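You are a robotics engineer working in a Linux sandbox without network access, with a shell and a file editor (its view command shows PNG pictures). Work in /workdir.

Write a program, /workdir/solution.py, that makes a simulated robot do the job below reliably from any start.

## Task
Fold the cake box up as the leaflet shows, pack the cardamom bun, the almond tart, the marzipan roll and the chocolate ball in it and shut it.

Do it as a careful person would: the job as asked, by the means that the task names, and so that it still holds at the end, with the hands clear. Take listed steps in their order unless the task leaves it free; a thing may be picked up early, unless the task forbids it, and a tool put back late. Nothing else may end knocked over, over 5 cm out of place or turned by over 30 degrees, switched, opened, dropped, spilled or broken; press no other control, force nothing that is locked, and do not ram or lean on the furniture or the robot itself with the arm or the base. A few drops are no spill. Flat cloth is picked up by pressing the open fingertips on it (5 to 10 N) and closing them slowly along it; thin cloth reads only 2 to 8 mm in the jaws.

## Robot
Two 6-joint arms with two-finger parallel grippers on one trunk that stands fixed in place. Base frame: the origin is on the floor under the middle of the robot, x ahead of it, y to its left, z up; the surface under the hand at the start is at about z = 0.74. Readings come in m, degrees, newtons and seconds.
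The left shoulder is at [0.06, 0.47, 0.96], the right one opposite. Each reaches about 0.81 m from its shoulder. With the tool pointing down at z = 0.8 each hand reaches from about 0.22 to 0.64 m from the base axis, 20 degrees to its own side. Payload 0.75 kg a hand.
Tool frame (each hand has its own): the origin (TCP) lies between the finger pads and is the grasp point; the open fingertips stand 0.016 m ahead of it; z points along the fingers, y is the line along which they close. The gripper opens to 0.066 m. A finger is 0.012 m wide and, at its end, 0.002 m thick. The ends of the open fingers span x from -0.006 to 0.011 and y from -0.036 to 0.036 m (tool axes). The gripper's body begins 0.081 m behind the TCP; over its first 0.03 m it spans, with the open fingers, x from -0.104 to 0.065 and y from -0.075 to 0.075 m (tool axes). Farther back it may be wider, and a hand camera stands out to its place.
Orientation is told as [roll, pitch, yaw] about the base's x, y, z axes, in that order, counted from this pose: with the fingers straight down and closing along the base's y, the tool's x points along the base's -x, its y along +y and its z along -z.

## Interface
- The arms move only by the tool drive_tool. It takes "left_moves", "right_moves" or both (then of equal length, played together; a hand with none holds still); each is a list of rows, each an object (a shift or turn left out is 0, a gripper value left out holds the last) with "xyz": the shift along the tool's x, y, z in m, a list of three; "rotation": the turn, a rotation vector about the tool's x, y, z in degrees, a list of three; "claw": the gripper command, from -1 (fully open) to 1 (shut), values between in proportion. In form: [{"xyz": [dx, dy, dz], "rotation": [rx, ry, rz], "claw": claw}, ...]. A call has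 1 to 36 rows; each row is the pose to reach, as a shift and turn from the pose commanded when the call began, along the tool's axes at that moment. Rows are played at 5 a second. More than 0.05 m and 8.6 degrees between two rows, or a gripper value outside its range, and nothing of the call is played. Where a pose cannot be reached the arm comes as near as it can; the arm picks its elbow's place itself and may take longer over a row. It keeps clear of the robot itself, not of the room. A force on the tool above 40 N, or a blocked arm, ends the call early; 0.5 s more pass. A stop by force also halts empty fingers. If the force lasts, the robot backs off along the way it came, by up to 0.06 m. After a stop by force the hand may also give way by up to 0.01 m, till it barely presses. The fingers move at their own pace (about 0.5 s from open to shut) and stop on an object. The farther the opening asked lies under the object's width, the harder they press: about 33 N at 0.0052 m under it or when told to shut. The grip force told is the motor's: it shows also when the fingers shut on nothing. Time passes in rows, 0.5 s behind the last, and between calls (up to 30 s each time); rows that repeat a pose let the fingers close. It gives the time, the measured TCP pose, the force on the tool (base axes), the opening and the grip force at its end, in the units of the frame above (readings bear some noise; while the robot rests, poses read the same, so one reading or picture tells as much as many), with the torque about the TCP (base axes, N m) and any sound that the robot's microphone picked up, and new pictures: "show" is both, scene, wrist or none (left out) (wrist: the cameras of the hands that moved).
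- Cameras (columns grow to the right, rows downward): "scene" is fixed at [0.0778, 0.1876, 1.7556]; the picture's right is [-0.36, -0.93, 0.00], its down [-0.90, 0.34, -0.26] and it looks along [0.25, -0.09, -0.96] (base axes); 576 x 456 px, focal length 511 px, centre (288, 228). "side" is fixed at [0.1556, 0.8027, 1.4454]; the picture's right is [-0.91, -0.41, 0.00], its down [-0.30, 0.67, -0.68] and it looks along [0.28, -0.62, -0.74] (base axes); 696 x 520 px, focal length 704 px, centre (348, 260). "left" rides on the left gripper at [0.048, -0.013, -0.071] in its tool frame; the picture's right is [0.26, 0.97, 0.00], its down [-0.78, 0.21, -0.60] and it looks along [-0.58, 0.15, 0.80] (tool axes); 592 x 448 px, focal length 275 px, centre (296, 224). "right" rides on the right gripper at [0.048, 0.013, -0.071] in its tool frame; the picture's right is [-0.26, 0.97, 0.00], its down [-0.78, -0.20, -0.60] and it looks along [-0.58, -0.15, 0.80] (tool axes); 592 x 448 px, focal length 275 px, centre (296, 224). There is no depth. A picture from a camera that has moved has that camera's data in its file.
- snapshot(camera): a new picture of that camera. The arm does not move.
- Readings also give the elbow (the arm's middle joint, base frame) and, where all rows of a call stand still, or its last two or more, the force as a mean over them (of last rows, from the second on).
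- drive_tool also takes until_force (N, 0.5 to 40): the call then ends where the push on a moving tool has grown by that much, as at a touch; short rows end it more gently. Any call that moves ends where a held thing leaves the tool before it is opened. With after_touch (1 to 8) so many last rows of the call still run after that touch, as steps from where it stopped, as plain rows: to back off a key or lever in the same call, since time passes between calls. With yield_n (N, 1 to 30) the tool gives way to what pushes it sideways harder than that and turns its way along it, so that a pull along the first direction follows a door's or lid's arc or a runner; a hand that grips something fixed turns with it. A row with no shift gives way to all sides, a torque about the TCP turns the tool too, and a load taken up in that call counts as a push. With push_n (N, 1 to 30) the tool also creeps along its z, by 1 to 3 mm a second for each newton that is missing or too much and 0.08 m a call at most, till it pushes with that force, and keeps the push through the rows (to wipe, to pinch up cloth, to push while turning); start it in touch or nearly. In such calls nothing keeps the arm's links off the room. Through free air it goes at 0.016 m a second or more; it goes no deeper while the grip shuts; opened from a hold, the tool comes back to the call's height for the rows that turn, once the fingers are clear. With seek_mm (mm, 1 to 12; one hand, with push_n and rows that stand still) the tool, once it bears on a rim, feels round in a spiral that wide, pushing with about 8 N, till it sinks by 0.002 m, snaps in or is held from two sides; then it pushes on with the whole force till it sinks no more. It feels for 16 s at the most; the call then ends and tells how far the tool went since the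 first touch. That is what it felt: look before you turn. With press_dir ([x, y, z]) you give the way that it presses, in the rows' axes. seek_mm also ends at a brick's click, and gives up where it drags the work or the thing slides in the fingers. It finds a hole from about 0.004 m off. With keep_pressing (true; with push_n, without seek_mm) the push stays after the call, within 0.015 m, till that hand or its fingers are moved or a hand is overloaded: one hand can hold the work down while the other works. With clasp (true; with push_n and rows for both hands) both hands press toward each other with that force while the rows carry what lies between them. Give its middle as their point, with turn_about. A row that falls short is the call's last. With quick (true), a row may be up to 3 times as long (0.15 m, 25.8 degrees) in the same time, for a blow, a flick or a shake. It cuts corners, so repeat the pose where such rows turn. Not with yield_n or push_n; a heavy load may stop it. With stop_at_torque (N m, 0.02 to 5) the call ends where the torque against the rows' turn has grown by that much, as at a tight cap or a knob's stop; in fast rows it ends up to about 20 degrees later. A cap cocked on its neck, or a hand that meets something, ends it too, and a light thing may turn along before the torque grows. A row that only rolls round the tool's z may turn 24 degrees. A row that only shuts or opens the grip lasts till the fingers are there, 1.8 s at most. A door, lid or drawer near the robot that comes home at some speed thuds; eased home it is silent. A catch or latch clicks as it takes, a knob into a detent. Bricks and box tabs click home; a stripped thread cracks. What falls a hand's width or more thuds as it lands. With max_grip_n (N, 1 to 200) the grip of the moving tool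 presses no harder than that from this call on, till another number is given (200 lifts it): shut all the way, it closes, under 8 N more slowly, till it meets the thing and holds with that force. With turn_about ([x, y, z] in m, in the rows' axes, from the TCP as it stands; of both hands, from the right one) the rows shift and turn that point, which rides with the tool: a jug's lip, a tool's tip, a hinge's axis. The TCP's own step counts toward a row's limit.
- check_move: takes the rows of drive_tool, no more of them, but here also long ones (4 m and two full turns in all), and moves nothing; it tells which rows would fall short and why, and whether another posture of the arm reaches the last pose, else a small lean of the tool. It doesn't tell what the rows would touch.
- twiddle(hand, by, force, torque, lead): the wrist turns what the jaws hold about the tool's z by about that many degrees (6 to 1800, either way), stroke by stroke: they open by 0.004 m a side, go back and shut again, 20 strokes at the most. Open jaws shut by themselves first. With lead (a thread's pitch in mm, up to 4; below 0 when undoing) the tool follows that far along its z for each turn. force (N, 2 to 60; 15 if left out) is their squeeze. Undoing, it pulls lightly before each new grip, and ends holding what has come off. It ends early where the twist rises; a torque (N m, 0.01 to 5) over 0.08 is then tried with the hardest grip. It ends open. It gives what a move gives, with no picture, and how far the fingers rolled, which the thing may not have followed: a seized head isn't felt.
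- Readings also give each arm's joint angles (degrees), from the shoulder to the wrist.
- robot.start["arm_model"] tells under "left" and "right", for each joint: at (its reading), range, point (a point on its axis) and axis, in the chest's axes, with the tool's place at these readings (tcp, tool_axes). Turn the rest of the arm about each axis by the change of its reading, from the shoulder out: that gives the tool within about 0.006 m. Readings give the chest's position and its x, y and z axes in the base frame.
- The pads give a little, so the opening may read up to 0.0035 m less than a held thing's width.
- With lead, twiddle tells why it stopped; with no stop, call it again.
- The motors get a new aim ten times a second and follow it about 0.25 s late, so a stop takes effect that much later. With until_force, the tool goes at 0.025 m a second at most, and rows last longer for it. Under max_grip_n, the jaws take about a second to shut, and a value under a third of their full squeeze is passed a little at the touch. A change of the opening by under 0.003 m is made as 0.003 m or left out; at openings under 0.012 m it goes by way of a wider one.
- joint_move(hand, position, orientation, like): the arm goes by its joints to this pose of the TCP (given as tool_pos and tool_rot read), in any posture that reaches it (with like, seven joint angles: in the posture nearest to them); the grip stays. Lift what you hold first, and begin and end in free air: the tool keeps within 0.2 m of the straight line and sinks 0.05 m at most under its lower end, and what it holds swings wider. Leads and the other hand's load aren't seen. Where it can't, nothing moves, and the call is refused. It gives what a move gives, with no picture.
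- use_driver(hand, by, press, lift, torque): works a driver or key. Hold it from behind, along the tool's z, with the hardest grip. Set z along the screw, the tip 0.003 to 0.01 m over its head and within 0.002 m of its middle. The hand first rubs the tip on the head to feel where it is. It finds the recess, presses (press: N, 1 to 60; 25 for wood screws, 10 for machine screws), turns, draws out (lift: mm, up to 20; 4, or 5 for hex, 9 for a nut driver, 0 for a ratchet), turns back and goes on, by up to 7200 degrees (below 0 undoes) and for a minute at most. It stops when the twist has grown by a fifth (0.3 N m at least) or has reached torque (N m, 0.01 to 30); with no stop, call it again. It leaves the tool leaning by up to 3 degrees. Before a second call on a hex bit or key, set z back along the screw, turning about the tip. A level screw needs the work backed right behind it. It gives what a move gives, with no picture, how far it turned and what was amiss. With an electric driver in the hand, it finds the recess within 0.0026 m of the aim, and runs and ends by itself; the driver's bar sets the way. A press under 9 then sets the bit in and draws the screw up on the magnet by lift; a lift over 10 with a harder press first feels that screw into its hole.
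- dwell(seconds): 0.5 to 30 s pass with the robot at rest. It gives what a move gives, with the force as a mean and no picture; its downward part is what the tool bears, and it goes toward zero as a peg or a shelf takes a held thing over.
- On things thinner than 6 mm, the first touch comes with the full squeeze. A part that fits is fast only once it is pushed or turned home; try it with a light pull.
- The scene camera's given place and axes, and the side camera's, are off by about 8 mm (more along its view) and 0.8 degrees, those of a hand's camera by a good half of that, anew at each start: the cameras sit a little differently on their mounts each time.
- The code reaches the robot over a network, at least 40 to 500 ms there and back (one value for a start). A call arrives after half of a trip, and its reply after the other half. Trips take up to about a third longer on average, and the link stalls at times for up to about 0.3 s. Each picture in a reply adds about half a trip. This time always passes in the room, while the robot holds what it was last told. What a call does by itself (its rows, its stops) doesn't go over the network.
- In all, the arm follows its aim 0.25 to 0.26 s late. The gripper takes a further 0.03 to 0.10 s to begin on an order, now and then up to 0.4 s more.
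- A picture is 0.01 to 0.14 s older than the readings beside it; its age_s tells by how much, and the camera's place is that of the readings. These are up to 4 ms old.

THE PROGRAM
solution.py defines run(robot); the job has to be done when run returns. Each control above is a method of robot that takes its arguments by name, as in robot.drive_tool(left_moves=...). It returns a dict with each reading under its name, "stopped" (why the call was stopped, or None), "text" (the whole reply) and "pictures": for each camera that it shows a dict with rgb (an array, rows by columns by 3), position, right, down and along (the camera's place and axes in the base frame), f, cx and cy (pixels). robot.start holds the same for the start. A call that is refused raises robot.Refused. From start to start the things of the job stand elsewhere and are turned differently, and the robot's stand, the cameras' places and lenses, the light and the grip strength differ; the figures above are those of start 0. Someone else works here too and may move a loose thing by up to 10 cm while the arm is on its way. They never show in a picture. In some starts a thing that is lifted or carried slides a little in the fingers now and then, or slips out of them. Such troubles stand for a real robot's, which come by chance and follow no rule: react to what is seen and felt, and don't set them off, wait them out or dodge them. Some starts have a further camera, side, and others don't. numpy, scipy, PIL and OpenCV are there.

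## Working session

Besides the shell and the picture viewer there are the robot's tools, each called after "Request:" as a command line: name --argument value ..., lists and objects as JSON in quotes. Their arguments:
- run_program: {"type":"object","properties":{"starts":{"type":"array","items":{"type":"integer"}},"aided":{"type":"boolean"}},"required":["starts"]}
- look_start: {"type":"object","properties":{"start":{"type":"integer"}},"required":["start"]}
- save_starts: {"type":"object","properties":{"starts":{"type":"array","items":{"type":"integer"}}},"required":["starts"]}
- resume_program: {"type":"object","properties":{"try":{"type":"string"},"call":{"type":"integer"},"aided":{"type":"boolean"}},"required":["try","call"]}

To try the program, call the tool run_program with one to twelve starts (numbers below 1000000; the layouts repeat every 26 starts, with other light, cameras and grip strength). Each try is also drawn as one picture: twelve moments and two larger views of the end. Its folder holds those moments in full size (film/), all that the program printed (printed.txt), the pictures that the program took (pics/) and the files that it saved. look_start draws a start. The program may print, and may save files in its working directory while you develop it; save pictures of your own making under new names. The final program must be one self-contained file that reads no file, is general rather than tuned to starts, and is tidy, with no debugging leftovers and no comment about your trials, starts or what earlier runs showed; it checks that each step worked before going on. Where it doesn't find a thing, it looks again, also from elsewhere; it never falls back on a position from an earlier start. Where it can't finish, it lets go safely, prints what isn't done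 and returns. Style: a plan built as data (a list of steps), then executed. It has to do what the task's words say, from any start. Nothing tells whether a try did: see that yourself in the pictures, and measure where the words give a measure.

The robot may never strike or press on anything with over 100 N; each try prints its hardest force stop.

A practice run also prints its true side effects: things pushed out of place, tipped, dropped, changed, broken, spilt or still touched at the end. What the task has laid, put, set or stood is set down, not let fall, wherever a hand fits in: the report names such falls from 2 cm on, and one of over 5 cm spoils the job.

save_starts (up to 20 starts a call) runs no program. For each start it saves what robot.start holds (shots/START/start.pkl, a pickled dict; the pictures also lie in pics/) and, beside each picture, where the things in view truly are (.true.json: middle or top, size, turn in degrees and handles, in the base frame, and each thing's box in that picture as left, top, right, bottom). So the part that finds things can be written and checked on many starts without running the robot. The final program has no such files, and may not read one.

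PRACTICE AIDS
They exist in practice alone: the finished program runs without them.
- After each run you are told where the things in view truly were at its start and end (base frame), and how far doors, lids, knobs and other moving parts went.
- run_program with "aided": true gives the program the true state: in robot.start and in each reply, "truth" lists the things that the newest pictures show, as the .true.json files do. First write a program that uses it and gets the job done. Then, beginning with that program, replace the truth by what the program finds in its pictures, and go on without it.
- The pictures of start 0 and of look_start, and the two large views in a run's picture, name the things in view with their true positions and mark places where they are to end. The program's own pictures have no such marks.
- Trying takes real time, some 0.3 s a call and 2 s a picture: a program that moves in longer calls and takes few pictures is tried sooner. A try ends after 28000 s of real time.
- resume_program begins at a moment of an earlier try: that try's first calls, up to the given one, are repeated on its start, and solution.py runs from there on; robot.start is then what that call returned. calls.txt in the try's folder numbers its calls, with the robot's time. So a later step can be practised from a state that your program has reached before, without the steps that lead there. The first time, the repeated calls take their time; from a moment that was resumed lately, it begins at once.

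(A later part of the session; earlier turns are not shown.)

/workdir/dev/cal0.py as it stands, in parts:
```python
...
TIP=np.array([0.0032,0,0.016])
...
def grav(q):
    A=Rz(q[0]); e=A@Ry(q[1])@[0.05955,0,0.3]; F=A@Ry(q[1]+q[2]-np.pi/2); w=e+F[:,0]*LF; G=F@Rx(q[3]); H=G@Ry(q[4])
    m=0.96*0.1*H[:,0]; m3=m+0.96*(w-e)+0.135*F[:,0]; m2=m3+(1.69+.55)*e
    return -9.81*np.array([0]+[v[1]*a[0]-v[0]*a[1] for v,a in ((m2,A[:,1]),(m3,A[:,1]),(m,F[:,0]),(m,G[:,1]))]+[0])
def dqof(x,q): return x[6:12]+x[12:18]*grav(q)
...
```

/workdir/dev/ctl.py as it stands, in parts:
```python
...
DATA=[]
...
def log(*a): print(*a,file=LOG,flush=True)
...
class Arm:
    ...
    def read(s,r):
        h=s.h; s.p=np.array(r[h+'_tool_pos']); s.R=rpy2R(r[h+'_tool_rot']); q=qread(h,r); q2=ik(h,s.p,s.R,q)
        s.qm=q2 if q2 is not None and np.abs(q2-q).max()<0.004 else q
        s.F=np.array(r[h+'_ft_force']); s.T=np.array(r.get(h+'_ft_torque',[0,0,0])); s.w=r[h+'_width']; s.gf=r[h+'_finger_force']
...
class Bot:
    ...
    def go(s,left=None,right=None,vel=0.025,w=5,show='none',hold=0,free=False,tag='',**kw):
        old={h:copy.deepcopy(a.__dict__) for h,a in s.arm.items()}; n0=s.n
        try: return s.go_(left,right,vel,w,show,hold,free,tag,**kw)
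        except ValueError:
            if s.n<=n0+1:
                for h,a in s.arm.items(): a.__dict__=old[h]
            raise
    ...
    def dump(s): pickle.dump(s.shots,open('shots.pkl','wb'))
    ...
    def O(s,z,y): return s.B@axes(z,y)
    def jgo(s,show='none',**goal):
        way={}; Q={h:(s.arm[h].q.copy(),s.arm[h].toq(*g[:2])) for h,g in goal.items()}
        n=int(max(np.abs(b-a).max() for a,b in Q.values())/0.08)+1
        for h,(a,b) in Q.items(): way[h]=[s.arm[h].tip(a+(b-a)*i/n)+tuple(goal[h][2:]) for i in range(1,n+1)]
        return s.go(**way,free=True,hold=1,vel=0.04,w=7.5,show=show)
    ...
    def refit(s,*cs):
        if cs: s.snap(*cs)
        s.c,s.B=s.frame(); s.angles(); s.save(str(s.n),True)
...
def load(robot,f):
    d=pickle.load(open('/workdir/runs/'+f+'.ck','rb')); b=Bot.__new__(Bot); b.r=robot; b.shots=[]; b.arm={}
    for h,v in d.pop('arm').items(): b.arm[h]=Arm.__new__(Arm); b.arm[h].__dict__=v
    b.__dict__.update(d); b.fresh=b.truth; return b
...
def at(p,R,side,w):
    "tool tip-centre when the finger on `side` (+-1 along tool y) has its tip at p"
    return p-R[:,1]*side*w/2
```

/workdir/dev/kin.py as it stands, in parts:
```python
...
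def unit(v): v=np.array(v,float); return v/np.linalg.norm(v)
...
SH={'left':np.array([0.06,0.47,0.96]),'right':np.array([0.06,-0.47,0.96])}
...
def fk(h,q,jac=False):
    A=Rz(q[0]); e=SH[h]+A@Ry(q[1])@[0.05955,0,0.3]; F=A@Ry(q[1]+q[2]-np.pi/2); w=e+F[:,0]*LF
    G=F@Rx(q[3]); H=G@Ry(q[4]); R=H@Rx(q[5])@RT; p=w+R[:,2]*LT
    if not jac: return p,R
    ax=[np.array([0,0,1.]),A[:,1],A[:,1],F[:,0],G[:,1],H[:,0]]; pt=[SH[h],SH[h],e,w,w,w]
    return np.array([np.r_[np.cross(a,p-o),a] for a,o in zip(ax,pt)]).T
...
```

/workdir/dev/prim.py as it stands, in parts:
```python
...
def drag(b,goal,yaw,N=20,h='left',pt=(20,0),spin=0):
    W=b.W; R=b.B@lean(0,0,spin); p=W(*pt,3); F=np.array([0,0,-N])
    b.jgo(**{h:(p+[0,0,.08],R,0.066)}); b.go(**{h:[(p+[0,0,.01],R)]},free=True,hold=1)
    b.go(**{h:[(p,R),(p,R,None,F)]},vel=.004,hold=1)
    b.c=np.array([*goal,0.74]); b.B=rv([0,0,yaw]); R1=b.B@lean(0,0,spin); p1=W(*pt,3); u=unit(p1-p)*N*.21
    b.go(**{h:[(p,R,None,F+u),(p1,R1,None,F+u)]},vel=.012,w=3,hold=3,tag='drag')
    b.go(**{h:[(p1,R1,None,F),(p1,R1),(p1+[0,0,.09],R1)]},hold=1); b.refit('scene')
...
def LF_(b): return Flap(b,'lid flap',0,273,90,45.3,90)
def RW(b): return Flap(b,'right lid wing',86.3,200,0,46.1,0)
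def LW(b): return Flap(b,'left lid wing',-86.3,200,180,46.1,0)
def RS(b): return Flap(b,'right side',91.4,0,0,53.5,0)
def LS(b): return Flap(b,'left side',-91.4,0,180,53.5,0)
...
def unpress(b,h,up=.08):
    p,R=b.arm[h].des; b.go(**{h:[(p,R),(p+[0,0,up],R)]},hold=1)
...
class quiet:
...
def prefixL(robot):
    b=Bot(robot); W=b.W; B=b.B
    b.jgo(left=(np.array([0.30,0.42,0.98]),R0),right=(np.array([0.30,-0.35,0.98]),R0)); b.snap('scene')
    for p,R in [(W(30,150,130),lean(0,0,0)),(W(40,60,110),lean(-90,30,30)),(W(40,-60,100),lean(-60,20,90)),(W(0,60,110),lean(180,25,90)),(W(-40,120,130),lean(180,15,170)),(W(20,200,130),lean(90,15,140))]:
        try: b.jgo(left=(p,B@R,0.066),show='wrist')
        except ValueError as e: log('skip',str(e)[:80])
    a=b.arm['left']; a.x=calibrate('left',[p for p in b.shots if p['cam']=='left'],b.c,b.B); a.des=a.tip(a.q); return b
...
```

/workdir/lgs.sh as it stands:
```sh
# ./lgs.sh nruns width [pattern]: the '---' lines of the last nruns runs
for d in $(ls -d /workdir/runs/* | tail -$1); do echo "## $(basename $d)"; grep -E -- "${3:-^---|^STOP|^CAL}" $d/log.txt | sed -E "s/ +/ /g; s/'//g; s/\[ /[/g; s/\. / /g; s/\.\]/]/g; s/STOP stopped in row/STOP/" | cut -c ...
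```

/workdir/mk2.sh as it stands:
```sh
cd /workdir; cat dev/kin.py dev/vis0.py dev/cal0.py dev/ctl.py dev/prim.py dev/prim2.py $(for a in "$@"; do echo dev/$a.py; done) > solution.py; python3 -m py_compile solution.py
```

```bash
cd /workdir; ./lgs.sh 3 200 '^---|^STOP' | uniq -c | sed -E 's/^ +1 //; s/\(left hand\): the force on the tool passed i/F40/' | grep -v '^STOP.*F40' | head -150
```

```text
## 060_start28
--- 73 rs 10 n29 a-3.2 T1.2 1.8:-0.76 2.1:-0.76 | -0.5/9 2.4 F30 |-1.4/9 F25 4 |-3.2/10 F24 3 |-3.8/8 F22 4 => 12.5
--- 94 again D8 n19 |58/7 F14 |53/7 F24 60.0 => 31.5
--- 115 again D15 n19 |47/3 F11 |38/7 F25 113.8 => 62.6
--- 151 rlw 10 n23 a-2.0 T1.2 1.8:-0.88 1.9:-0.67 | 0.6/10 2.0 F26 |0.0/8 F19 4 |-0.9/8 F17 6 |-11.7/0 F14 -22 => 8.6
--- 172 again D5 n19 |53/7 F14 |47/6 F25 60.8 => 31.9
--- 193 again D19 n19 |37/7 F5 |37/7 F31 72.3 => 39.9
--- 225 again D22 n19 |31/2 F6 |3/10 F33 125.8 => 71.9
--- 273 lf 10 n19 a-3.2 T0.8 2.5:-0.07 2.9:-1.70 | 1.1/9 2.7 F25 |0.2/9 F19 5 |-0.7/10 F20 6 |-1.6/10 F26 7 => 15.0
--- 294 again D9 n19 |50/7 F16 |46/7 F32 68.2 => 37.0
--- 315 again D22 n19 |33/2 F15 |6/9 F27 143.1 => 79.4
--- 369 ls 10 n34 a-4.5 T1.0 2.6:-0.05 3.0:-1.18 | -2.0/9 2.8 F22 |-2.9/10 F32 3 |-4.1/0 F-0 -19 => 0.2
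--- 396 left hand would fall short: row 1, 2 (row 1: the arm would meet the robots body; short by 0.004 m and 1.0 degrees; no clear posture reaches the last pose from here; it does with the tool turne
## 060_start45
--- 69 rs 10 n27 a-2.5 T1.4 1.8:-1.00 2.0:-0.75 | 0.2/10 2.2 F30 |-0.5/8 F26 4 |-12.0/0 F26 -16 => 2.9
--- 94 rs 8 n22 a-2.0 T1.5 2.0:-1.21 2.0:-0.43 | -0.2/8 1.7 F22 |-0.9/7 F21 6 |-1.6/8 F20 7 |-3.9/7 F18 7 => 13.7
--- 115 again D8 n19 |56/7 F14 |51/6 F23 57.6 => 28.7
--- 136 again D14 n19 |49/4 F11 |41/6 F28 76.9 => 40.3
--- 168 again D20 n19 |27/0 F13 |3/9 F23 135.2 => 75.6
--- 208 rlw 10 n28 a-2.8 T1.1 1.8:-0.25 2.2:-0.82 | -0.9/9 2.3 F28 |-1.6/10 F21 5 |-2.4/9 F21 5 |-9.4/0 F16 -21 => 8.9
--- 229 again D5 n19 |47/4 F5 |0/0 F11 10.2 => 9.9
--- 250 again D6 n19 |51/7 F12 |47/6 F29 61.8 => 31.7
--- 271 again D19 n19 |40/8 F7 |40/7 F34 63.4 => 32.7
--- 303 again D20 n19 |34/6 F7 |19/0 F25 113.2 => 60.2
--- 322 fold 140 n14 25.2/0 z3.6 t43.6 F24 60.2 => 21.5 [347 146]
--- 343 again D13 n19 |39/6 F5 |38/7 F28 65.6 => 34.8
--- 375 again D21 n19 |19/4 F5 |3/10 F24 127.1 => 70.7
--- 423 lf 10 n23 a-3.6 T0.9 2.5:-0.20 3.0:-1.55 | -0.5/9 2.8 F28 |-0.8/8 F18 4 |-1.6/9 F21 5 |-9.3/0 F23 -18 => 11.2
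--- 446 again D7 n26 |51/7 F21 |47/3 F6 58.9 => 28.3
--- 467 again D17 n19 |45/5 F15 |3/11 F17 142.7 => 75.1
--- 501 ls 10 n19 a-2.2 T1.3 1.6:-0.69 2.1:-0.71 | -0.5/9 1.7 F18 |-1.3/9 F19 3 |-10.9/0 F15 -20 => 0.1
--- 524 ls 8 n23 a-2.7 T1.1 1.9:-0.70 2.1:-0.53 | -1.3/8 1.9 F18 |-8.7/0 F19 -10 => 0.4
--- 549 ls 12 n21 a-2.5 T0.8 1.3:-0.40 2.0:-0.40 | -3.5/13 1.7 F17 |-3.9/11 F17 3 |-4.2/13 F20 3 |-5.3/10 F25 2 => 11.1
STOP 10 (left hand): the force on the tool passed 
--- 570 again D7 n19 |54/6 F20 |48/0 F1 21.4 => 18.2
--- 595 again D10 n27 |57/8 F25 |54/3 F7 26.9 => 26.9
--- 618 again D13 n23 |54/7 F20 |20/0 F14 133.6 => 68.7
--- 654 llw 10 n24 a-2.4 T1.1 1.4:-0.78 2.0:-0.82 | 1.0/9 1.6 F23 |0.2/10 F21 4 |-10.9/0 F19 -15 => 5.9
--- 683 llw 8 n29 a-2.8 T1.4 1.7:-1.17 2.0:-1.15 | -2.0/7 1.5 F19 |-2.7/6 F27 9 |-3.5/7 F27 10 |-5.0/5 F7 10 => 13.6
--- 706 again D8 n24 |51/8 F22 |45/2 F6 23.9 => 20.9
STOP 10 (left hand): the force on the tool passed 
      2 STOP 4 F40
STOP 1 (left hand): the held thing left the tool; 
--- 733 again D13 n34 |50/4 F9 |50/2 F8 64.3 => 32.3
--- 756 again D19 n25 |29/2 F18 |7/12 F24 148.5 => 80.4
--- 783 iw 10 n24 a-2.3 T1.3 1.7:-0.59 2.0:-0.78 | 2.5/9 2.0 F28 |2.1/8 F25 4 |1.4/9 F23 4 |0.3/9 F25 4 => 3.2
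--- 812 iw 8 n26 a-3.4 T1.2 1.8:-0.67 2.0:-0.60 | 0.3/7 2.0 F30 |-0.1/7 F25 7 |-0.5/8 F24 7 |-1.2/6 F27 8 => 5.7
--- 852 iw 12 n29 a-4.0 T1.3 1.6:-0.76 2.0:-0.66 | -0.5/5 2.7 F7 |-1.6/3 F26 9 |-2.0/2 F27 9 => 6.1
--- 883 iw 10 n26 a-3.7 T1.3 1.7:-0.80 2.2:-0.80 | -1.6/9 2.1 F21 |-2.0/10 F23 10 |-2.3/9 F25 10 |-3.1/9 F26 11 => 10.1
STOP 11 (left hand): the force on the tool passed 
--- 915 fold 152 n23 29.6/0 z3.5 t43.3 F8 135.4 => 77.0 -1.8 [404 220]
STOP 13 (left hand): the force on the tool passed 
--- 945 fold 152 n19 17.8/4 z5.7 t43.8 F6 141.3 => 83.1 -2.0 [389 218]
--- 970 fold 155 n30 48.8/1 z4.2 t41.5 F0 105.0 => 83.3 -2.0 [410 220]
STOP 13 (left hand): the force on the tool passed 
--- 1000 fold 155 n19 17.0/3 z5.4 t43.7 F4 143.2 => 84.9 -6.7 [391 217]
STOP 12 (left hand): the force on the tool passed 
--- 1019 fold 155 n19 16.6/4 z6.0 t43.5 F5 143.5 => 85.4 -6.9 [395 216]
STOP 13 (left hand): the force on the tool passed 
--- 1038 fold 155 n19 14.4/8 z6.6 t43.3 F15 137.4 => 85.8 -9.0 [401 216]
STOP 13 (left hand): the force on the tool passed 
--- 1068 fold 155 n19 17.8/3 z5.3 t43.7 F4 144.6 => 86.1 -10.3 [388 220]
--- 1087 fold 152 n19 20.0/6 z4.2 t43.7 F21 144.9 => 84.0 -8.1 [384 220]
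--- 1106 fold 155 n19 18.9/7 z4.3 t44.1 F18 147.7 => 87.9 -14.6 [380 222]
--- 1125 left back ear 0 -10 -10.4 n19 | 48 87 66/0 F12 | 95 86 50/0 F20 | 143 78 7/0 F21 => 79.2 77.4 [368 218] -3
--- 1142 left front ear 1 -10 -10.3 n19 | 49 86 66/0 F10 | 98 84 50/0 F20 | 148 76 7/0 F16 => 82.3 75.3 [359 224] -1
--- 1159 right back ear 0 -14 -14.5 n19 | 55 77 66/0 F19 | 95 76 50/0 F17 | 144 72 6/0 F21 => 79.7 71.9 [366 220] 0
--- 1176 right front ear 1 -14 -13.7 n19 | 47 80 66/0 F19 | 94 78 50/0 F17 | 141 75 7/0 F17 => 78.2 73.6 [376 227] -3
--- 1188 done
## 060_start48
--- 67 rs 10 n23 a-2.0 T1.4 2.2:-1.08 2.2:-0.85 | 0.7/9 2.2 F23 |0.1/9 F20 4 |-9.2/0 F20 -16 => 3.3
--- 106 rs 8 n33 a-2.5 T0.5 2.1:0.19 2.2:0.83 | 0.4/9 2.1 F32 |-0.2/6 F25 7 |-1.2/9 F25 8 |-2.1/6 F28 9 => 14.6
--- 127 again D9 n19 |49/7 F9 |48/7 F25 57.3 => 27.4
--- 181 again D14 n19 |43/2 F9 |15/1 F21 122.2 => 65.8
--- 219 rlw 10 n29 a-2.0 T0.9 1.9:-0.68 2.0:-0.53 | 0.8/10 1.9 F24 |0.1/10 F21 4 |-0.5/9 F16 6 |-11.7/0 F14 -19 => 10.5
--- 242 again D6 n23 |51/8 F10 |47/7 F32 59.8 => 30.1
--- 263 again D18 n19 |37/7 F4 |37/6 F27 69.8 => 37.2
--- 295 again D22 n19 |12/3 F3 |3/5 F28 127.8 => 71.1
--- 343 lf 10 n32 a-3.5 T0.8 2.3:-0.14 2.5:-0.58 | 0.3/8 2.6 F32 |-0.7/8 F22 4 |-1.0/9 F26 4 |-2.6/0 F7 -18 => 8.8
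STOP 10 (left hand): the force on the tool passed 
--- 366 again D5 n24 |52/7 F21 |47/3 F6 25.2 => 22.7
--- 387 again D14 n19 |49/6 F14 |35/0 F21 142.0 => 72.3
--- 425 ls 10 n28 a-3.2 T1.2 1.8:-0.67 2.0:-0.69 | -5.0/9 1.5 F19 |-11.7/0 F22 -11 => 1.0
--- 458 ls 8 n28 a-3.4 T1.3 1.9:-0.85 2.0:-0.80 | -2.5/5 1.6 F20 |-3.4/7 F24 3 |-10.8/0 F22 -21 => 0.1
--- 501 ls 12 n36 a-5.3 T0.7 2.5:0.29 2.5:0.30 | -2.8/10 2.0 F24 |-11.4/0 F27 -13 => 0.0
--- 547 ls 10 n33 a-4.3 T0.7 2.5:0.08 3.0:-0.41 | -4.4/9 2.1 F22 |-5.0/10 F29 3 |-8.2/0 F5 -13 => 2.7
--- 580 ls 8 n28 a-3.3 T1.0 1.3:-0.54 2.1:-0.52 | -5.0/6 1.4 F21 |-5.7/9 F25 4 |-6.0/8 F26 4 |-6.6/6 F6 4 => 8.6
--- 603 again D5 n24 |55/8 F19 |52/2 F7 21.6 => 17.3
--- 626 again D10 n28 |57/8 F25 |53/2 F8 64.8 => 31.2
--- 649 again D15 n28 |42/2 F18 |6/8 F16 129.2 => 72.0
STOP 10 (left hand): the force on the tool passed 
      2 STOP 3 F40
--- 684 llw 10 n41 a-4.0 T1.2 1.8:-0.79 2.1:-0.72 | -3.7/9 1.5 F24 |-4.3/9 F10 3 |-4.3/8 F11 3 |-5.3/6 F10 3 => 6.5
STOP 12 (left hand): the force on the tool passed 
      2 STOP 4 F40
--- 713 llw 8 n32 a-3.0 T1.2 1.4:-0.87 2.2:-0.83 | -4.7/7 1.4 F23 |-5.0/6 F10 9 |-5.0/6 F12 9 |-5.6/3 F10 9 => 10.2
--- 738 again D6 n31 |47/9 F28 |46/3 F9 51.0 => 23.1
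--- 761 again D14 n28 |49/5 F25 |47/3 F7 69.2 => 34.9
--- 786 again D21 n32 |29/1 F16 |7/12 F27 143.4 => 79.3
--- 821 iw 10 n27 a-3.8 T1.2 1.7:-0.62 2.1:-0.81 | 3.0/8 2.0 F30 |2.6/8 F23 4 |2.0/9 F24 5 |-8.9/0 F27 -27 => 1.8
--- 856 iw 8 n30 a-4.8 T1.2 1.7:-0.55 2.0:-0.67 | 0.7/7 2.2 F32 |-0.2/6 F23 5 |-0.6/10 F24 5 |-1.2/7 F26 5 => 4.9
--- 912 iw 12 n29 a-6.2 T0.7 2.6:-0.29 2.6:-0.27 | -0.2/10 2.8 F31 |-0.6/9 F23 9 |-0.9/9 F26 10 |-1.8/10 F26 10 => 9.5
STOP 12 (left hand): the force on the tool passed 
--- 944 fold 152 n24 17.9/4 z4.4 t42.7 F2 139.2 => 81.3 -0.3 [400 218]
STOP 12 (left hand): the force on the tool passed 
--- 965 fold 155 n22 10.2/4 z7.7 t43.7 F7 134.7 => 82.1 -2.0 [417 215]
      2 STOP 4 F40
--- 997 fold 155 n33 39.7/0 z2.0 t41.1 F4 114.4 => 82.1 -1.9 [400 221]
STOP 11 (left hand): the force on the tool passed 
--- 1018 fold 155 n23 12.8/5 z7.4 t43.1 F6 135.3 => 82.4 -2.1 [413 219]
--- 1050 fold 155 n25 27.5/0 z1.7 t42.5 F1 127.8 => 82.4 -2.0 [394 218]
STOP 15 (left hand): the force on the tool passed 
--- 1073 fold 155 n20 17.6/2 z3.0 t43.6 F2 142.1 => 84.8 -11.5 [397 220]
--- 1094 fold 155 n25 57.0/0 z1.7 t43.6 F2 95.6 => 84.8 -11.5 [394 221]
      2 STOP 3 F40
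--- 1115 fold 155 n31 52.8/0 z1.7 t42.2 F5 98.1 => 85.1 -11.5 [410 221]
      2 STOP 3 F40
--- 1149 fold 155 n33 52.5/0 z1.3 t41.7 F6 100.7 => 85.1 -11.5 [395 220]
STOP 15 (left hand): the held thing left the tool;
--- 1170 fold 152 n19 18.6/9 z4.7 t43.5 F21 146.0 => 85.6 -11.4 [385 220]
STOP 15 (left hand): the held thing left the tool;
--- 1191 fold 155 n19 17.3/9 z4.8 t43.5 F19 150.8 => 88.9 -21.6 [377 221]
--- 1214 left back ear 0 -12 -11.5 n30 | 41 86 66/0 F20 | 91 85 50/0 F27 | 113 80 30/0 F0 => 60.1 79.5 [351 190] -4
--- 1246 left front ear 1 -12 -11.5 n22 | 57 84 66/0 F14 | 101 83 51/0 F20 | 151 75 7/0 F16 => 84.3 73.7 [371 226] 3
--- 1275 right back ear 0 -22 -21.6 n26 | 58 79 66/0 F22 | 96 78 50/0 F25 | 141 74 8/0 F2 => 74.1 74.4 [378 226] 4
--- 1292 right front ear 1 -17 -16.7 n19 | 51 81 66/0 F18 | 95 80 51/0 F16 | 140 76 8/0 F21 => 77.2 74.4 [389 232] 3
--- 1304 done
```

```bash
cd /workdir
cat > dev/e42.py <<'EOF'
def run(robot):
    b=prefixL(robot)
    with quiet():
      try:
        drag(b,(.415,.19),5,pt=(0,30),spin=90)
        for F in (LS,LW,RS,RW,LF_):
            f=F(b); d=-38; n=16; t=F.__name__
            try:
                R=f.O(0); p=f.at(d,3); o=-f.sg*.033
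                b.jgo(left=(p+[0,0,.07]-R[:,1]*o,R,.066)); b.go(left=[(p+[0,0,.01],R,None,None,o)],free=True,hold=1); b.go(left=[(p,R,None,None,o)],vel=.004,tag=t)
                def mv(th,w,n): return b.go(left=[(f.at(d,3),f.O(th),w/1000,f.F(0,-n),-f.sg*w/2000)],vel=.04,w=3,tag=t)
                for n in (10,18): mv(0,66,n)
                for w in (58,50,58,66): mv(0,w,n)
                for th in (5,11,18,25,32,39,45): mv(th,66,n)
                for w in (56,46,36,26,18,36,66): mv(45,w,n)
                for th in (36,27,18,9,0): mv(th,66,n)
            except ValueError as e: log('---',t,str(e)[:200])
            unpress(b,'left'); b.refit('scene')
      finally: pickle.dump(DATA,open('data.pkl','wb'))
EOF
./mk2.sh e42
```

```text
(no output)
```

Request:
run_program --starts '[48,29]' --aided true

```text
start 48: the program ran to its end; ended at 238 s after 321 calls; force stops 6, the hardest at 53 N; side effects: none; picture: runs/061_start48/film.png
truly, at the start (base frame, m): cake box middle [0.378, 0.155, 0.741], turned 2.0 degrees; cardamom bun middle [0.369, -0.141, 0.757], turned -163.0 degrees; cake box inside top [0.378, 0.156, 0.743], turned 2.0 degrees; almond tart middle [0.316, -0.253, 0.757], turned -79.0 degrees; marzipan roll middle [0.399, -0.229, 0.756], turned -68.0 degrees; chocolate ball middle [0.288, -0.162, 0.759], turned -163.0 degrees; cake box front wall middle [0.381, 0.052, 0.741], turned to -0.0 degrees (shut 90.0, open 0.0); cake box left side middle [0.26, 0.151, 0.741], turned to -0.0 degrees (shut 90.0, open 0.0); cake box wall top middle [0.382, 0.022, 0.741], turned to -0.0 degrees (shut 90.0, open 0.0); cake box left front ear middle [0.263, 0.049, 0.741], turned to -0.0 degrees (shut 90.0, open 0.0); cake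 box inner wall middle [0.383, -0.008, 0.741], turned to -0.0 degrees (shut 90.0, open 0.0); cake tray middle [0.344, -0.198, 0.745], turned -163.0 degrees; cake box back wall middle [0.375, 0.258, 0.741], turned to -0.0 degrees (shut 90.0, open 0.0); cake box right side middle [0.496, 0.159, 0.741], turned to -0.0 degrees (shut 90.0, open 0.0); cake box right front ear middle [0.499, 0.056, 0.741], turned to -0.0 degrees (shut 90.0, open 0.0); cake box left back ear middle [0.257, 0.253, 0.741], turned to 0.0 degrees (shut 90.0, open 0.0)
truly, at the end (base frame, m): cake box middle [0.428, 0.189, 0.742], turned 8.0 degrees; cardamom bun middle [0.369, -0.141, 0.757], turned -163.0 degrees; cake box inside top [0.428, 0.191, 0.743], turned 8.0 degrees; almond tart middle [0.316, -0.253, 0.757], turned -79.0 degrees; marzipan roll middle [0.399, -0.229, 0.756], turned -68.0 degrees; chocolate ball middle [0.288, -0.162, 0.759], turned -163.0 degrees; cake box lid flap middle [0.389, 0.481, 0.741], turned to -0.0 degrees (shut 90.0, open 0.0); cake box lid middle [0.401, 0.389, 0.741], turned to 0.0 degrees (shut 90.0, open 0.0); cake box right lid wing middle [0.507, 0.406, 0.742], turned to 0.1 degrees (shut 90.0, open 0.0); cake box left lid wing middle [0.295, 0.378, 0.742], turned to 0.1 degrees (shut 90.0, open 0.0); cake box back wall middle [0.414, 0.292, 0.742], turned to -0.0 degrees (shut 90.0, open 0.0); cake box right back ear middle [0.531, 0.307, 0.742], turned to 0.1 degrees (shut 90.0, open 0.0); cake box left back ear middle [0.298, 0.275, 0.742], turned to 0.1 degrees (shut 90.0, open 0.0); cake tray middle [0.344, -0.198, 0.745], turned -163.0 degrees; cake box right side middle [0.545, 0.205, 0.742], turned to 0.1 degrees (shut 90.0, open 0.0);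 cake box left side middle [0.311, 0.173, 0.742], turned to 0.2 degrees (shut 90.0, open 0.0)
truly, parts that move: cake box front wall turns from 90 (shut) to 0 (open) degrees: -0 at the start, -0 to 0.3 on the way, 0.1 at the end; cake box left side turns from 90 (shut) to 0 (open) degrees: -0 at the start, -0 to 0.2 on the way, 0.2 at the end; cake box wall top turns from 90 (shut) to 0 (open) degrees: -0 at the start, -0 to -0 on the way, 0 at the end; cake box left front ear turns from 90 (shut) to 0 (open) degrees: -0 at the start, -0 to 0.1 on the way, 0.1 at the end; cake box inner wall turns from 90 (shut) to 0 (open) degrees: -0 at the start, -0 to -0 on the way, 0 at the end; cake box back wall turns from 90 (shut) to 0 (open) degrees: -0 at the start, -0.1 to 0.1 on the way, -0 at the end; cake box right side turns from 90 (shut) to 0 (open) degrees: -0 at the start, -0 to 0.3 on the way, 0.1 at the end; cake box right front ear turns from 90 (shut) to 0 (open) degrees: -0 at the start, -0 to 0.1 on the way, 0.1 at the end

start 29: the program ran to its end; ended at 299 s after 321 calls; force stops 11, the hardest at 48 N; side effects: none; picture: runs/061_start29/film.png
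truly, at the start (base frame, m): cake box middle [0.373, 0.099, 0.741], turned -2.0 degrees; cardamom bun middle [0.399, -0.226, 0.757], turned -41.0 degrees; cake box inside top [0.373, 0.101, 0.743], turned -2.0 degrees; almond tart middle [0.521, -0.211, 0.757], turned 43.0 degrees; marzipan roll middle [0.457, -0.154, 0.756], turned 54.0 degrees; chocolate ball middle [0.459, -0.283, 0.759], turned -41.0 degrees; cake box front wall middle [0.37, -0.004, 0.741], turned to -0.0 degrees (shut 90.0, open 0.0); cake box wall top middle [0.369, -0.034, 0.741], turned to -0.0 degrees (shut 90.0, open 0.0); cake box left front ear middle [0.252, 0.0, 0.741], turned to -0.0 degrees (shut 90.0, open 0.0); cake box left side middle [0.255, 0.103, 0.741], turned to -0.0 degrees (shut 90.0, open 0.0); cake box inner wall middle [0.368, -0.063, 0.741], turned to -0.0 degrees (shut 90.0, open 0.0); cake box right front ear middle [0.488, -0.007, 0.741], turned to -0.0 degrees (shut 90.0, open 0.0); cake box right side middle [0.491, 0.096, 0.741], turned to -0.0 degrees (shut 90.0, open 0.0); cake box back wall middle [0.376, 0.203, 0.741], turned to -0.0 degrees (shut 90.0, open 0.0); cake box left back ear middle [0.258, 0.205, 0.741], turned to 0.0 degrees (shut 90.0, open 0.0); cake tray middle [0.46, -0.217, 0.745], turned -41.0 degrees
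truly, at the end (base frame, m): cake box middle [0.435, 0.196, 0.742], turned 5.0 degrees; cardamom bun middle [0.399, -0.226, 0.757], turned -41.0 degrees; cake box inside top [0.434, 0.198, 0.743], turned 5.0 degrees; almond tart middle [0.521, -0.211, 0.757], turned 43.0 degrees; marzipan roll middle [0.457, -0.154, 0.756], turned 54.0 degrees; chocolate ball middle [0.459, -0.283, 0.759], turned -41.0 degrees; cake box lid flap middle [0.411, 0.49, 0.741], turned to -0.0 degrees (shut 90.0, open 0.0); cake box lid middle [0.419, 0.397, 0.741], turned to 0.0 degrees (shut 90.0, open 0.0); cake box right lid wing middle [0.525, 0.409, 0.742], turned to 0.2 degrees (shut 90.0, open 0.0); cake box left lid wing middle [0.311, 0.392, 0.742], turned to 0.2 degrees (shut 90.0, open 0.0); cake box back wall middle [0.426, 0.299, 0.742], turned to -0.0 degrees (shut 90.0, open 0.0); cake box right back ear middle [0.544, 0.308, 0.742], turned to 0.1 degrees (shut 90.0, open 0.0); cake box left back ear middle [0.309, 0.289, 0.742], turned to 0.0 degrees (shut 90.0, open 0.0); cake box right side middle [0.552, 0.205, 0.742], turned to 0.0 degrees (shut 90.0, open 0.0); cake box left side middle [0.317, 0.187, 0.742], turned to 0.0 degrees (shut 90.0, open 0.0); cake tray middle [0.46, -0.217, 0.745], turned -41.0 degrees
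truly, parts that move: cake box front wall turns from 90 (shut) to 0 (open) degrees: -0 at the start, -0 to 0.1 on the way, 0 at the end; cake box wall top turns from 90 (shut) to 0 (open) degrees: -0 at the start, -0 to -0 on the way, -0 at the end; cake box left front ear turns from 90 (shut) to 0 (open) degrees: -0 at the start, -0 to 0.1 on the way, 0 at the end; cake box left side turns from 90 (shut) to 0 (open) degrees: -0 at the start, -0 to 0.1 on the way, 0 at the end; cake box inner wall turns from 90 (shut) to 0 (open) degrees: -0 at the start, -0 to -0 on the way, -0 at the end; cake box right front ear turns from 90 (shut) to 0 (open) degrees: -0 at the start, -0 to 0.1 on the way, 0 at the end; cake box right side turns from 90 (shut) to 0 (open) degrees: -0 at the start, -0 to 0.1 on the way, 0 at the end; cake box back wall turns from 90 (shut) to 0 (open) degrees: -0 at the start, -0.1 to -0 on the way, -0 at the end
```

```bash
cd /workdir; cat > dev/a11.py <<'EOF'
exec(open('dev/kin.py').read()); exec(open('dev/vis0.py').read()); exec(open('dev/cal0.py').read())
import sys
D=pickle.load(open(f'runs/{sys.argv[1]}/data.pkl','rb')); prev=None
for e in D:
    if e['tag'] in sys.argv[2:]:
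        p,R=fk(e['h'],e['qm']); u=unit((p-SH[e['h']])*[1,1,0]); dq=np.degrees(e['qc']-e['qm']); mv=np.degrees(e['qm']-prev['qm']); w=p-R[:,2]*LT-SH['left']
        pt,Rt=fk(e['h'],e['qm']+dqof(e['x'],e['qm'])); pt=pt+Rt@TIP; z=min((pt+Rt[:,1]*s*e['w']/2)[2] for s in(1,-1))-.74
        print(e['tag'],f"ln{np.degrees(np.arccos(-R[2,2])):.0f} w{e['w']*1000:.0f} z{z*1000:.1f} n{-e['push'][2]:.0f} Fr{e['F']@u:.0f} Fz{e['F'][2]:.0f} dq {dq[1]:.2f} {dq[2]:.2f} {dq[4]:.1f} mv {mv[1]:.1f} {mv[2]:.1f} err {np.degrees(e['qm']-e['q'])[1]:.1f} {np.degrees(e['qm']-e['q'])[2]:.1f} g{grav(e['qm'])[1]:.0f}",'STOP' if e['stop'] else '')
    prev=e
EOF
python3 dev/a11.py 061_start48 LS RS; ./lgs.sh 2 150
```

```text
LS ln4 w66 z2.4 n-0 Fr-2 Fz5 dq 1.02 0.07 -0.2 mv 1.5 0.1 err -0.0 0.2 g7 
LS ln3 w66 z1.0 n10 Fr-2 Fz11 dq 1.43 0.46 0.2 mv 0.2 0.0 err 0.1 0.3 g7 
LS ln3 w66 z1.0 n18 Fr10 Fz18 dq 2.16 0.91 0.5 mv -0.0 -0.0 err 0.1 0.2 g7 
LS ln2 w58 z0.9 n18 Fr-4 Fz15 dq 2.27 0.25 0.7 mv 0.2 -0.4 err -0.0 0.4 g7 
LS ln2 w50 z0.9 n18 Fr-8 Fz17 dq 2.34 0.09 0.3 mv 0.2 -0.5 err -0.1 0.6 g7 
LS ln2 w58 z0.9 n18 Fr6 Fz16 dq 1.41 0.82 -0.3 mv -0.2 0.4 err 0.0 0.3 g7 
LS ln2 w66 z0.8 n18 Fr11 Fz12 dq 0.97 1.01 -0.2 mv -0.2 0.4 err 0.1 0.1 g7 
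LS ln3 w66 z1.0 n18 Fr-8 Fz15 dq 2.30 0.06 0.6 mv 1.0 -2.6 err -0.0 0.6 g7 
LS ln8 w65 z0.9 n18 Fr-9 Fz17 dq 2.24 0.02 0.2 mv 2.0 -3.9 err 0.0 0.6 g7 
LS ln15 w64 z1.1 n18 Fr-13 Fz19 dq 2.24 -0.07 -0.3 mv 2.8 -4.9 err 0.0 0.6 g8 
LS ln21 w64 z1.1 n18 Fr-17 Fz20 dq 2.40 -0.40 -0.5 mv 3.2 -5.1 err -0.1 0.9 g8 
LS ln28 w63 z1.2 n18 Fr-19 Fz24 dq 2.36 -0.34 -1.1 mv 3.9 -5.8 err -0.1 0.8 g8 
LS ln34 w62 z1.5 n18 Fr-20 Fz25 dq 2.59 -0.41 -1.3 mv 4.0 -6.0 err -0.3 0.8 g8 
LS ln39 w62 z1.2 n18 Fr-22 Fz28 dq 2.92 -0.76 -1.2 mv 3.6 -5.1 err -0.7 1.1 g9 
LS ln39 w52 z1.2 n18 Fr-23 Fz30 dq 2.65 -0.27 -1.8 mv 1.2 -1.6 err -0.4 0.6 g9 
LS ln40 w44 z1.6 n-0 Fr6 Fz6 dq -0.00 0.00 0.0 mv 0.8 -1.1 err 0.0 0.0 g9 STOP
LS ln39 w34 z1.5 n-0 Fr12 Fz4 dq 0.00 -0.00 0.0 mv 0.8 -1.0 err 0.0 0.0 g9 STOP
LS ln39 w25 z1.6 n-0 Fr8 Fz6 dq 0.00 0.00 0.0 mv 0.8 -1.0 err 0.0 0.0 g9 STOP
LS ln39 w16 z1.4 n-0 Fr8 Fz6 dq 0.00 0.00 -0.0 mv 0.6 -0.6 err 0.0 0.0 g9 STOP
LS ln39 w33 z1.2 n18 Fr9 Fz22 dq 1.74 0.55 -1.6 mv -1.3 1.2 err -0.6 0.3 g9 
LS ln37 w63 z1.3 n18 Fr12 Fz21 dq 1.82 1.00 -1.3 mv -2.8 3.0 err -0.6 -0.1 g9 
LS ln29 w64 z1.2 n18 Fr15 Fz16 dq 1.68 0.83 -0.4 mv -5.7 8.3 err -0.5 0.2 g8 
LS ln21 w65 z1.2 n18 Fr16 Fz14 dq 1.24 1.24 -0.1 mv -4.7 7.1 err -0.0 -0.1 g8 
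LS ln13 w66 z1.2 n18 Fr17 Fz10 dq 1.32 0.70 0.7 mv -4.5 7.5 err -0.1 0.5 g8 
LS ln5 w66 z1.0 n18 Fr16 Fz10 dq 1.12 0.87 0.6 mv -3.3 6.2 err 0.1 0.4 g7 
LS ln3 w66 z0.9 n18 Fr16 Fz11 dq 1.08 1.01 0.7 mv -2.4 5.5 err 0.1 0.3 g7 
RS ln5 w66 z1.2 n-0 Fr-6 Fz10 dq 0.18 0.38 -0.5 mv 0.5 0.1 err 0.1 0.1 g9 
RS ln5 w66 z1.0 n10 Fr9 Fz20 dq 0.88 0.92 -0.8 mv 0.1 -0.1 err 0.2 0.0 g9 
RS ln5 w66 z0.9 n18 Fr2 Fz26 dq 1.74 1.40 -1.1 mv 0.0 -0.0 err 0.2 0.0 g9 
RS ln5 w58 z1.0 n18 Fr7 Fz16 dq 0.85 0.92 -0.1 mv -0.9 1.7 err -0.1 0.5 g9 
RS ln5 w50 z1.0 n18 Fr16 Fz14 dq 0.53 1.56 -0.3 mv -0.3 0.5 err 0.2 -0.1 g9 
RS ln5 w57 z1.0 n18 Fr-12 Fz19 dq 1.87 0.68 0.2 mv 0.4 -0.8 err 0.1 0.3 g9 
RS ln5 w66 z0.9 n18 Fr-18 Fz20 dq 1.94 0.48 -0.2 mv 0.5 -1.0 err 0.0 0.5 g9 
RS ln9 w66 z1.2 n18 Fr11 Fz18 dq 0.72 1.15 -0.6 mv -2.9 5.3 err 0.1 0.3 g9 
RS ln14 w65 z1.5 n18 Fr12 Fz16 dq 0.61 1.50 -0.6 mv -2.9 5.7 err 0.2 0.0 g9 
RS ln21 w65 z1.6 n18 Fr16 Fz14 dq 0.73 1.37 0.1 mv -2.9 6.4 err 0.0 0.2 g9 
RS ln27 w64 z1.9 n18 Fr11 Fz15 dq 0.77 1.50 0.2 mv -2.0 5.4 err -0.0 0.1 g8 
RS ln33 w64 z2.2 n18 Fr16 Fz13 dq 0.87 1.50 0.0 mv -1.3 4.8 err -0.1 0.1 g8 
RS ln38 w64 z2.8 n18 Fr16 Fz12 dq 1.02 1.74 -0.0 mv -0.5 3.8 err -0.3 -0.2 g8 
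RS ln43 w64 z3.5 n18 Fr10 Fz19 dq 2.25 1.48 -0.2 mv 0.0 3.1 err -0.7 0.1 g8 
RS ln43 w53 z3.6 n18 Fr3 Fz22 dq 2.47 1.40 -0.8 mv 0.4 0.5 err -0.6 0.1 g8 
RS ln43 w43 z3.2 n18 Fr6 Fz24 dq 2.40 1.70 -0.8 mv 0.4 0.1 err -0.5 -0.2 g8 
RS ln43 w33 z3.4 n18 Fr6 Fz24 dq 2.46 1.60 -0.8 mv 0.3 0.5 err -0.6 -0.1 g8 
RS ln43 w23 z3.5 n18 Fr7 Fz24 dq 2.42 1.71 -1.0 mv 0.4 0.3 err -0.5 -0.2 g8 
RS ln43 w15 z3.5 n18 Fr6 Fz25 dq 2.49 1.83 -0.8 mv 0.2 0.2 err -0.6 -0.3 g8 
RS ln43 w34 z3.6 n18 Fr2 Fz20 dq 1.41 1.11 -1.4 mv -0.7 -0.5 err -0.7 -0.1 g8 
RS ln43 w63 z3.6 n18 Fr-4 Fz23 dq 1.43 0.75 -1.2 mv -0.9 -1.0 err -0.7 0.3 g8 
RS ln36 w64 z2.9 n18 Fr-8 Fz16 dq 1.28 0.56 -0.6 mv -0.2 -4.3 err -0.5 0.5 g8 
RS ln28 w64 z2.1 n18 Fr-9 Fz22 dq 2.14 0.74 0.2 mv 1.3 -6.0 err -0.2 0.4 g8 
RS ln20 w65 z1.2 n18 Fr-12 Fz22 dq 1.94 0.74 0.1 mv 2.6 -7.0 err -0.0 0.3 g9 
RS ln12 w66 z1.1 n18 Fr-18 Fz24 dq 2.09 0.26 0.2 mv 3.6 -7.8 err -0.1 0.8 g9 
RS ln5 w64 z0.9 n18 Fr-23 Fz23 dq 2.09 0.17 -0.2 mv 5.0 -9.5 err -0.1 0.8 g9 
## 061_start29
CAL left [-1.1 -7.2 -4.5] [-0.8 0 0.1] [0.14 0.41 -0.38 -0.72 -1.13 1.34 1.05 -2.59 -1.58 0 0.05 0 0.08 -0.06 0 ] 0.3827431653712623 [np.int64(270), n
STOP 1 (left hand): the force on the tool passed i
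STOP 2 (left hand): the force on the tool passed i
STOP 2 (left hand): the force on the tool passed i
STOP 2 (left hand): the force on the tool passed i
STOP 1 (left hand): the force on the tool passed i
STOP 1 (left hand): the force on the tool passed i
STOP 1 (left hand): the force on the tool passed i
STOP 1 (left hand): the force on the tool passed i
STOP 1 (left hand): the force on the tool passed i
STOP 1 (left hand): the force on the tool passed i
STOP 1 (left hand): the force on the tool passed i
## 061_start48
CAL left [0.2 1.9 5 ] [1 0 -0.3] [-0.37 -0.59 0.14 2.1 0.96 -1.47 -4.38 2.75 -0.35 -0 -0.02 0.02 0.62 0.05 0 ] 0.5152715677111546 [np.int64(263), np.i
STOP 1 (left hand): the force on the tool passed i
STOP 2 (left hand): the force on the tool passed i
STOP 2 (left hand): the force on the tool passed i
STOP 2 (left hand): the force on the tool passed i
STOP 1 (left hand): the force on the tool passed i
STOP 1 (left hand): the force on the tool passed i
```

```bash
cd /workdir; cat > dev/a12.py <<'EOF'
exec(open('dev/kin.py').read()); exec(open('dev/vis0.py').read()); exec(open('dev/cal0.py').read())
import sys
for d in sys.argv[1:]:
  D=pickle.load(open(f'runs/{d}/data.pkl','rb')); X=[];prev=None; ok=True
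  for e in D:
    if e['h']!='left': continue
    if prev is not None and not e['stop']:
        q=e['qm']; J=fk('left',q,True); tau=-J[:3].T@e['F']; dq=e['qc']-q; mv=np.degrees(q-prev['qm']); g=grav(q); p,R=fk('left',q)
        ft=-J[:3].T@np.array([0,0,1.])
        X.append(np.r_[tau[:3],np.degrees(dq[:3]),mv[:3],g[:3],-e['push'][2],ft[:3],np.degrees(dq[4])])
    prev=e
  X=np.array(X); print(d,len(X))
  for j in (1,2):
    m=(np.abs(X[:,7])>.3)&(np.abs(X[:,8])>.3)&((X[:,12]>5)|(np.abs(X[:,7])>3)&(np.abs(X[:,8])>3)&(np.arange(len(X))<0))
    s=np.sign(X[m,6+j]); so=np.sign(X[m,9-j])
    for name,A in (('dq,g,1',np.c_[X[m,3+j],X[m,9+j],s*0+1]),('dq,g,1,s',np.c_[X[m,3+j],X[m,9+j],s*0+1,s]),('dq,g,1,s,so',np.c_[X[m,3+j],X[m,9+j],s*0+1,s,so]),('dq2,dq3,dq5,1,s,so',np.c_[X[m,4],X[m,5],X[m,16],s*0+1,s,so]),('nr,s,so',np.c_[X[m,12]*X[m,13+j],s,so])):
        c=np.linalg.lstsq(A,X[m,j],rcond=None)[0]; print(' joint',j+1,name,np.round(c,2),'rms',round(np.std(A@c-X[m,j]),2),m.sum())
EOF
python3 dev/a12.py 061_start48 061_start29; python3 dev/a11.py 061_start29 LW | cut -c1-90
```

```text
061_start48 150
 joint 2 dq,g,1 [-0.67  1.02  0.73] rms 2.27 91
 joint 2 dq,g,1,s [ 0.97  0.73  0.63 -1.47] rms 2.11 91
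 joint 2 dq,g,1,s,so [ 1.02  0.84 -0.31 -0.08  2.04] rms 1.53 91
 joint 2 dq2,dq3,dq5,1,s,so [ 2.37  2.48 -0.53  2.09 -0.75  0.45] rms 1.29 91
 joint 2 nr,s,so [1.01 0.51 1.7 ] rms 1.53 91
 joint 3 dq,g,1 [ 6.04  0.71 -2.93] rms 1.88 91
 joint 3 dq,g,1,s [ 3.99  0.99 -2.33  2.07] rms 1.46 91
 joint 3 dq,g,1,s,so [ 3.96  0.93 -2.13  1.89 -0.29] rms 1.44 91
 joint 3 dq2,dq3,dq5,1,s,so [ 1.75  4.39  1.21 -1.83  1.56 -1.53] rms 1.11 91
 joint 3 nr,s,so [ 0.91  4.07 -0.66] rms 1.83 91
061_start29 145
 joint 2 dq,g,1 [-0.25  0.87  2.28] rms 2.03 90
 joint 2 dq,g,1,s [ 3.4   0.23 -0.86 -2.54] rms 1.7 90
 joint 2 dq,g,1,s,so [ 3.11  0.4  -1.61 -0.95  2.05] rms 0.84 90
 joint 2 dq2,dq3,dq5,1,s,so [ 3.87  0.98 -0.13 -0.57 -1.4   1.61] rms 0.86 90
 joint 2 nr,s,so [1.11 0.81 1.93] rms 1.56 90
 joint 3 dq,g,1 [ 6.73  1.9  -3.7 ] rms 1.92 90
 joint 3 dq,g,1,s [ 3.23  1.74 -2.37  2.12] rms 1.42 90
 joint 3 dq,g,1,s,so [ 3.18  1.63 -2.06  1.87 -0.4 ] rms 1.39 90
 joint 3 dq2,dq3,dq5,1,s,so [ 1.66  3.76  0.88 -1.27  1.66 -1.65] rms 1.45 90
 joint 3 nr,s,so [ 0.95  2.82 -0.6 ] rms 1.24 90
LW ln2 w65 z4.1 n-0 Fr-8 Fz19 dq 1.59 -0.39 0.4 mv 1.1 0.0 err -0.4 0.4 g5 
LW ln2 w65 z4.0 n10 Fr-10 Fz22 dq 1.88 -0.06 0.7 mv 0.1 -0.1 err -0.4 0.4 g5 
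LW ln2 w65 z4.1 n18 Fr-8 Fz32 dq 2.47 0.20 1.1 mv -0.0 0.1 err -0.4 0.4 g5 
LW ln3 w58 z3.9 n18 Fr-14 Fz28 dq 2.37 -0.08 1.1 mv 0.5 -1.0 err -0.3 0.2 g5 
LW ln3 w49 z3.7 n18 Fr-12 Fz28 dq 2.35 -0.08 0.7 mv 0.4 -0.8 err -0.3 0.2 g5 
LW ln3 w53 z4.1 n-0 Fr1 Fz2 dq 0.00 0.00 -0.0 mv -0.1 0.0 err 0.0 0.0 g5 STOP
LW ln2 w66 z4.1 n18 Fr14 Fz13 dq 0.99 1.19 0.0 mv -0.5 1.2 err -0.2 -0.2 g5 
LW ln7 w66 z4.4 n18 Fr-5 Fz21 dq 2.48 -0.00 1.1 mv 1.1 -3.1 err -0.5 0.5 g5 
LW ln13 w66 z4.1 n18 Fr-7 Fz22 dq 2.45 -0.03 0.7 mv 2.3 -4.8 err -0.5 0.5 g6 
LW ln19 w64 z4.3 n18 Fr-11 Fz27 dq 2.41 0.04 -0.0 mv 3.3 -5.9 err -0.4 0.4 g6 
LW ln26 w63 z4.5 n18 Fr-12 Fz28 dq 2.59 -0.22 -0.3 mv 3.6 -5.7 err -0.6 0.6 g6 
LW ln32 w62 z4.5 n18 Fr-14 Fz30 dq 2.79 -0.51 -0.4 mv 3.9 -5.8 err -0.8 0.8 g7 
LW ln39 w60 z4.5 n18 Fr-17 Fz32 dq 2.90 -0.65 -0.8 mv 4.3 -6.0 err -0.9 0.9 g7 
LW ln45 w59 z4.9 n18 Fr-18 Fz34 dq 2.94 -0.61 -1.3 mv 4.0 -5.3 err -1.0 0.8 g7 
LW ln46 w54 z5.0 n-0 Fr1 Fz8 dq -0.00 -0.00 0.0 mv 1.1 -1.3 err 0.0 0.0 g8 STOP
LW ln45 w44 z5.1 n-0 Fr1 Fz7 dq 0.00 0.00 0.0 mv 0.7 -0.7 err 0.0 0.0 g8 STOP
LW ln45 w28 z6.0 n-0 Fr5 Fz-2 dq 0.00 -0.00 0.0 mv 0.9 -1.0 err 0.0 0.0 g8 STOP
LW ln45 w24 z5.1 n-0 Fr6 Fz5 dq -0.00 -0.00 0.0 mv 0.8 -1.0 err 0.0 0.0 g8 STOP
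LW ln45 w16 z5.3 n-0 Fr-2 Fz6 dq 0.00 0.00 0.0 mv 0.6 -0.7 err 0.0 0.0 g8 STOP
LW ln45 w29 z4.5 n18 Fr5 Fz26 dq 1.46 0.57 -1.9 mv -1.0 0.8 err -0.6 0.0 g8 
LW ln44 w59 z4.8 n18 Fr1 Fz30 dq 1.81 0.08 -1.7 mv -3.1 3.7 err -1.0 0.5 g7 
LW ln36 w60 z4.5 n18 Fr2 Fz28 dq 1.49 0.39 -1.5 mv -5.7 7.6 err -0.7 0.3 g7 
LW ln27 w62 z4.1 n18 Fr3 Fz24 dq 1.35 0.45 -0.8 mv -5.4 7.8 err -0.5 0.4 g7 
LW ln19 w64 z3.9 n18 Fr6 Fz20 dq 1.20 0.62 -0.2 mv -4.7 7.5 err -0.4 0.3 g6 
LW ln10 w65 z3.9 n18 Fr8 Fz18 dq 1.08 0.78 0.4 mv -3.9 7.3 err -0.3 0.2 g6 
LW ln2 w65 z3.9 n18 Fr12 Fz19 dq 1.14 0.91 0.7 mv -2.9 6.9 err -0.3 0.1 g5 
```

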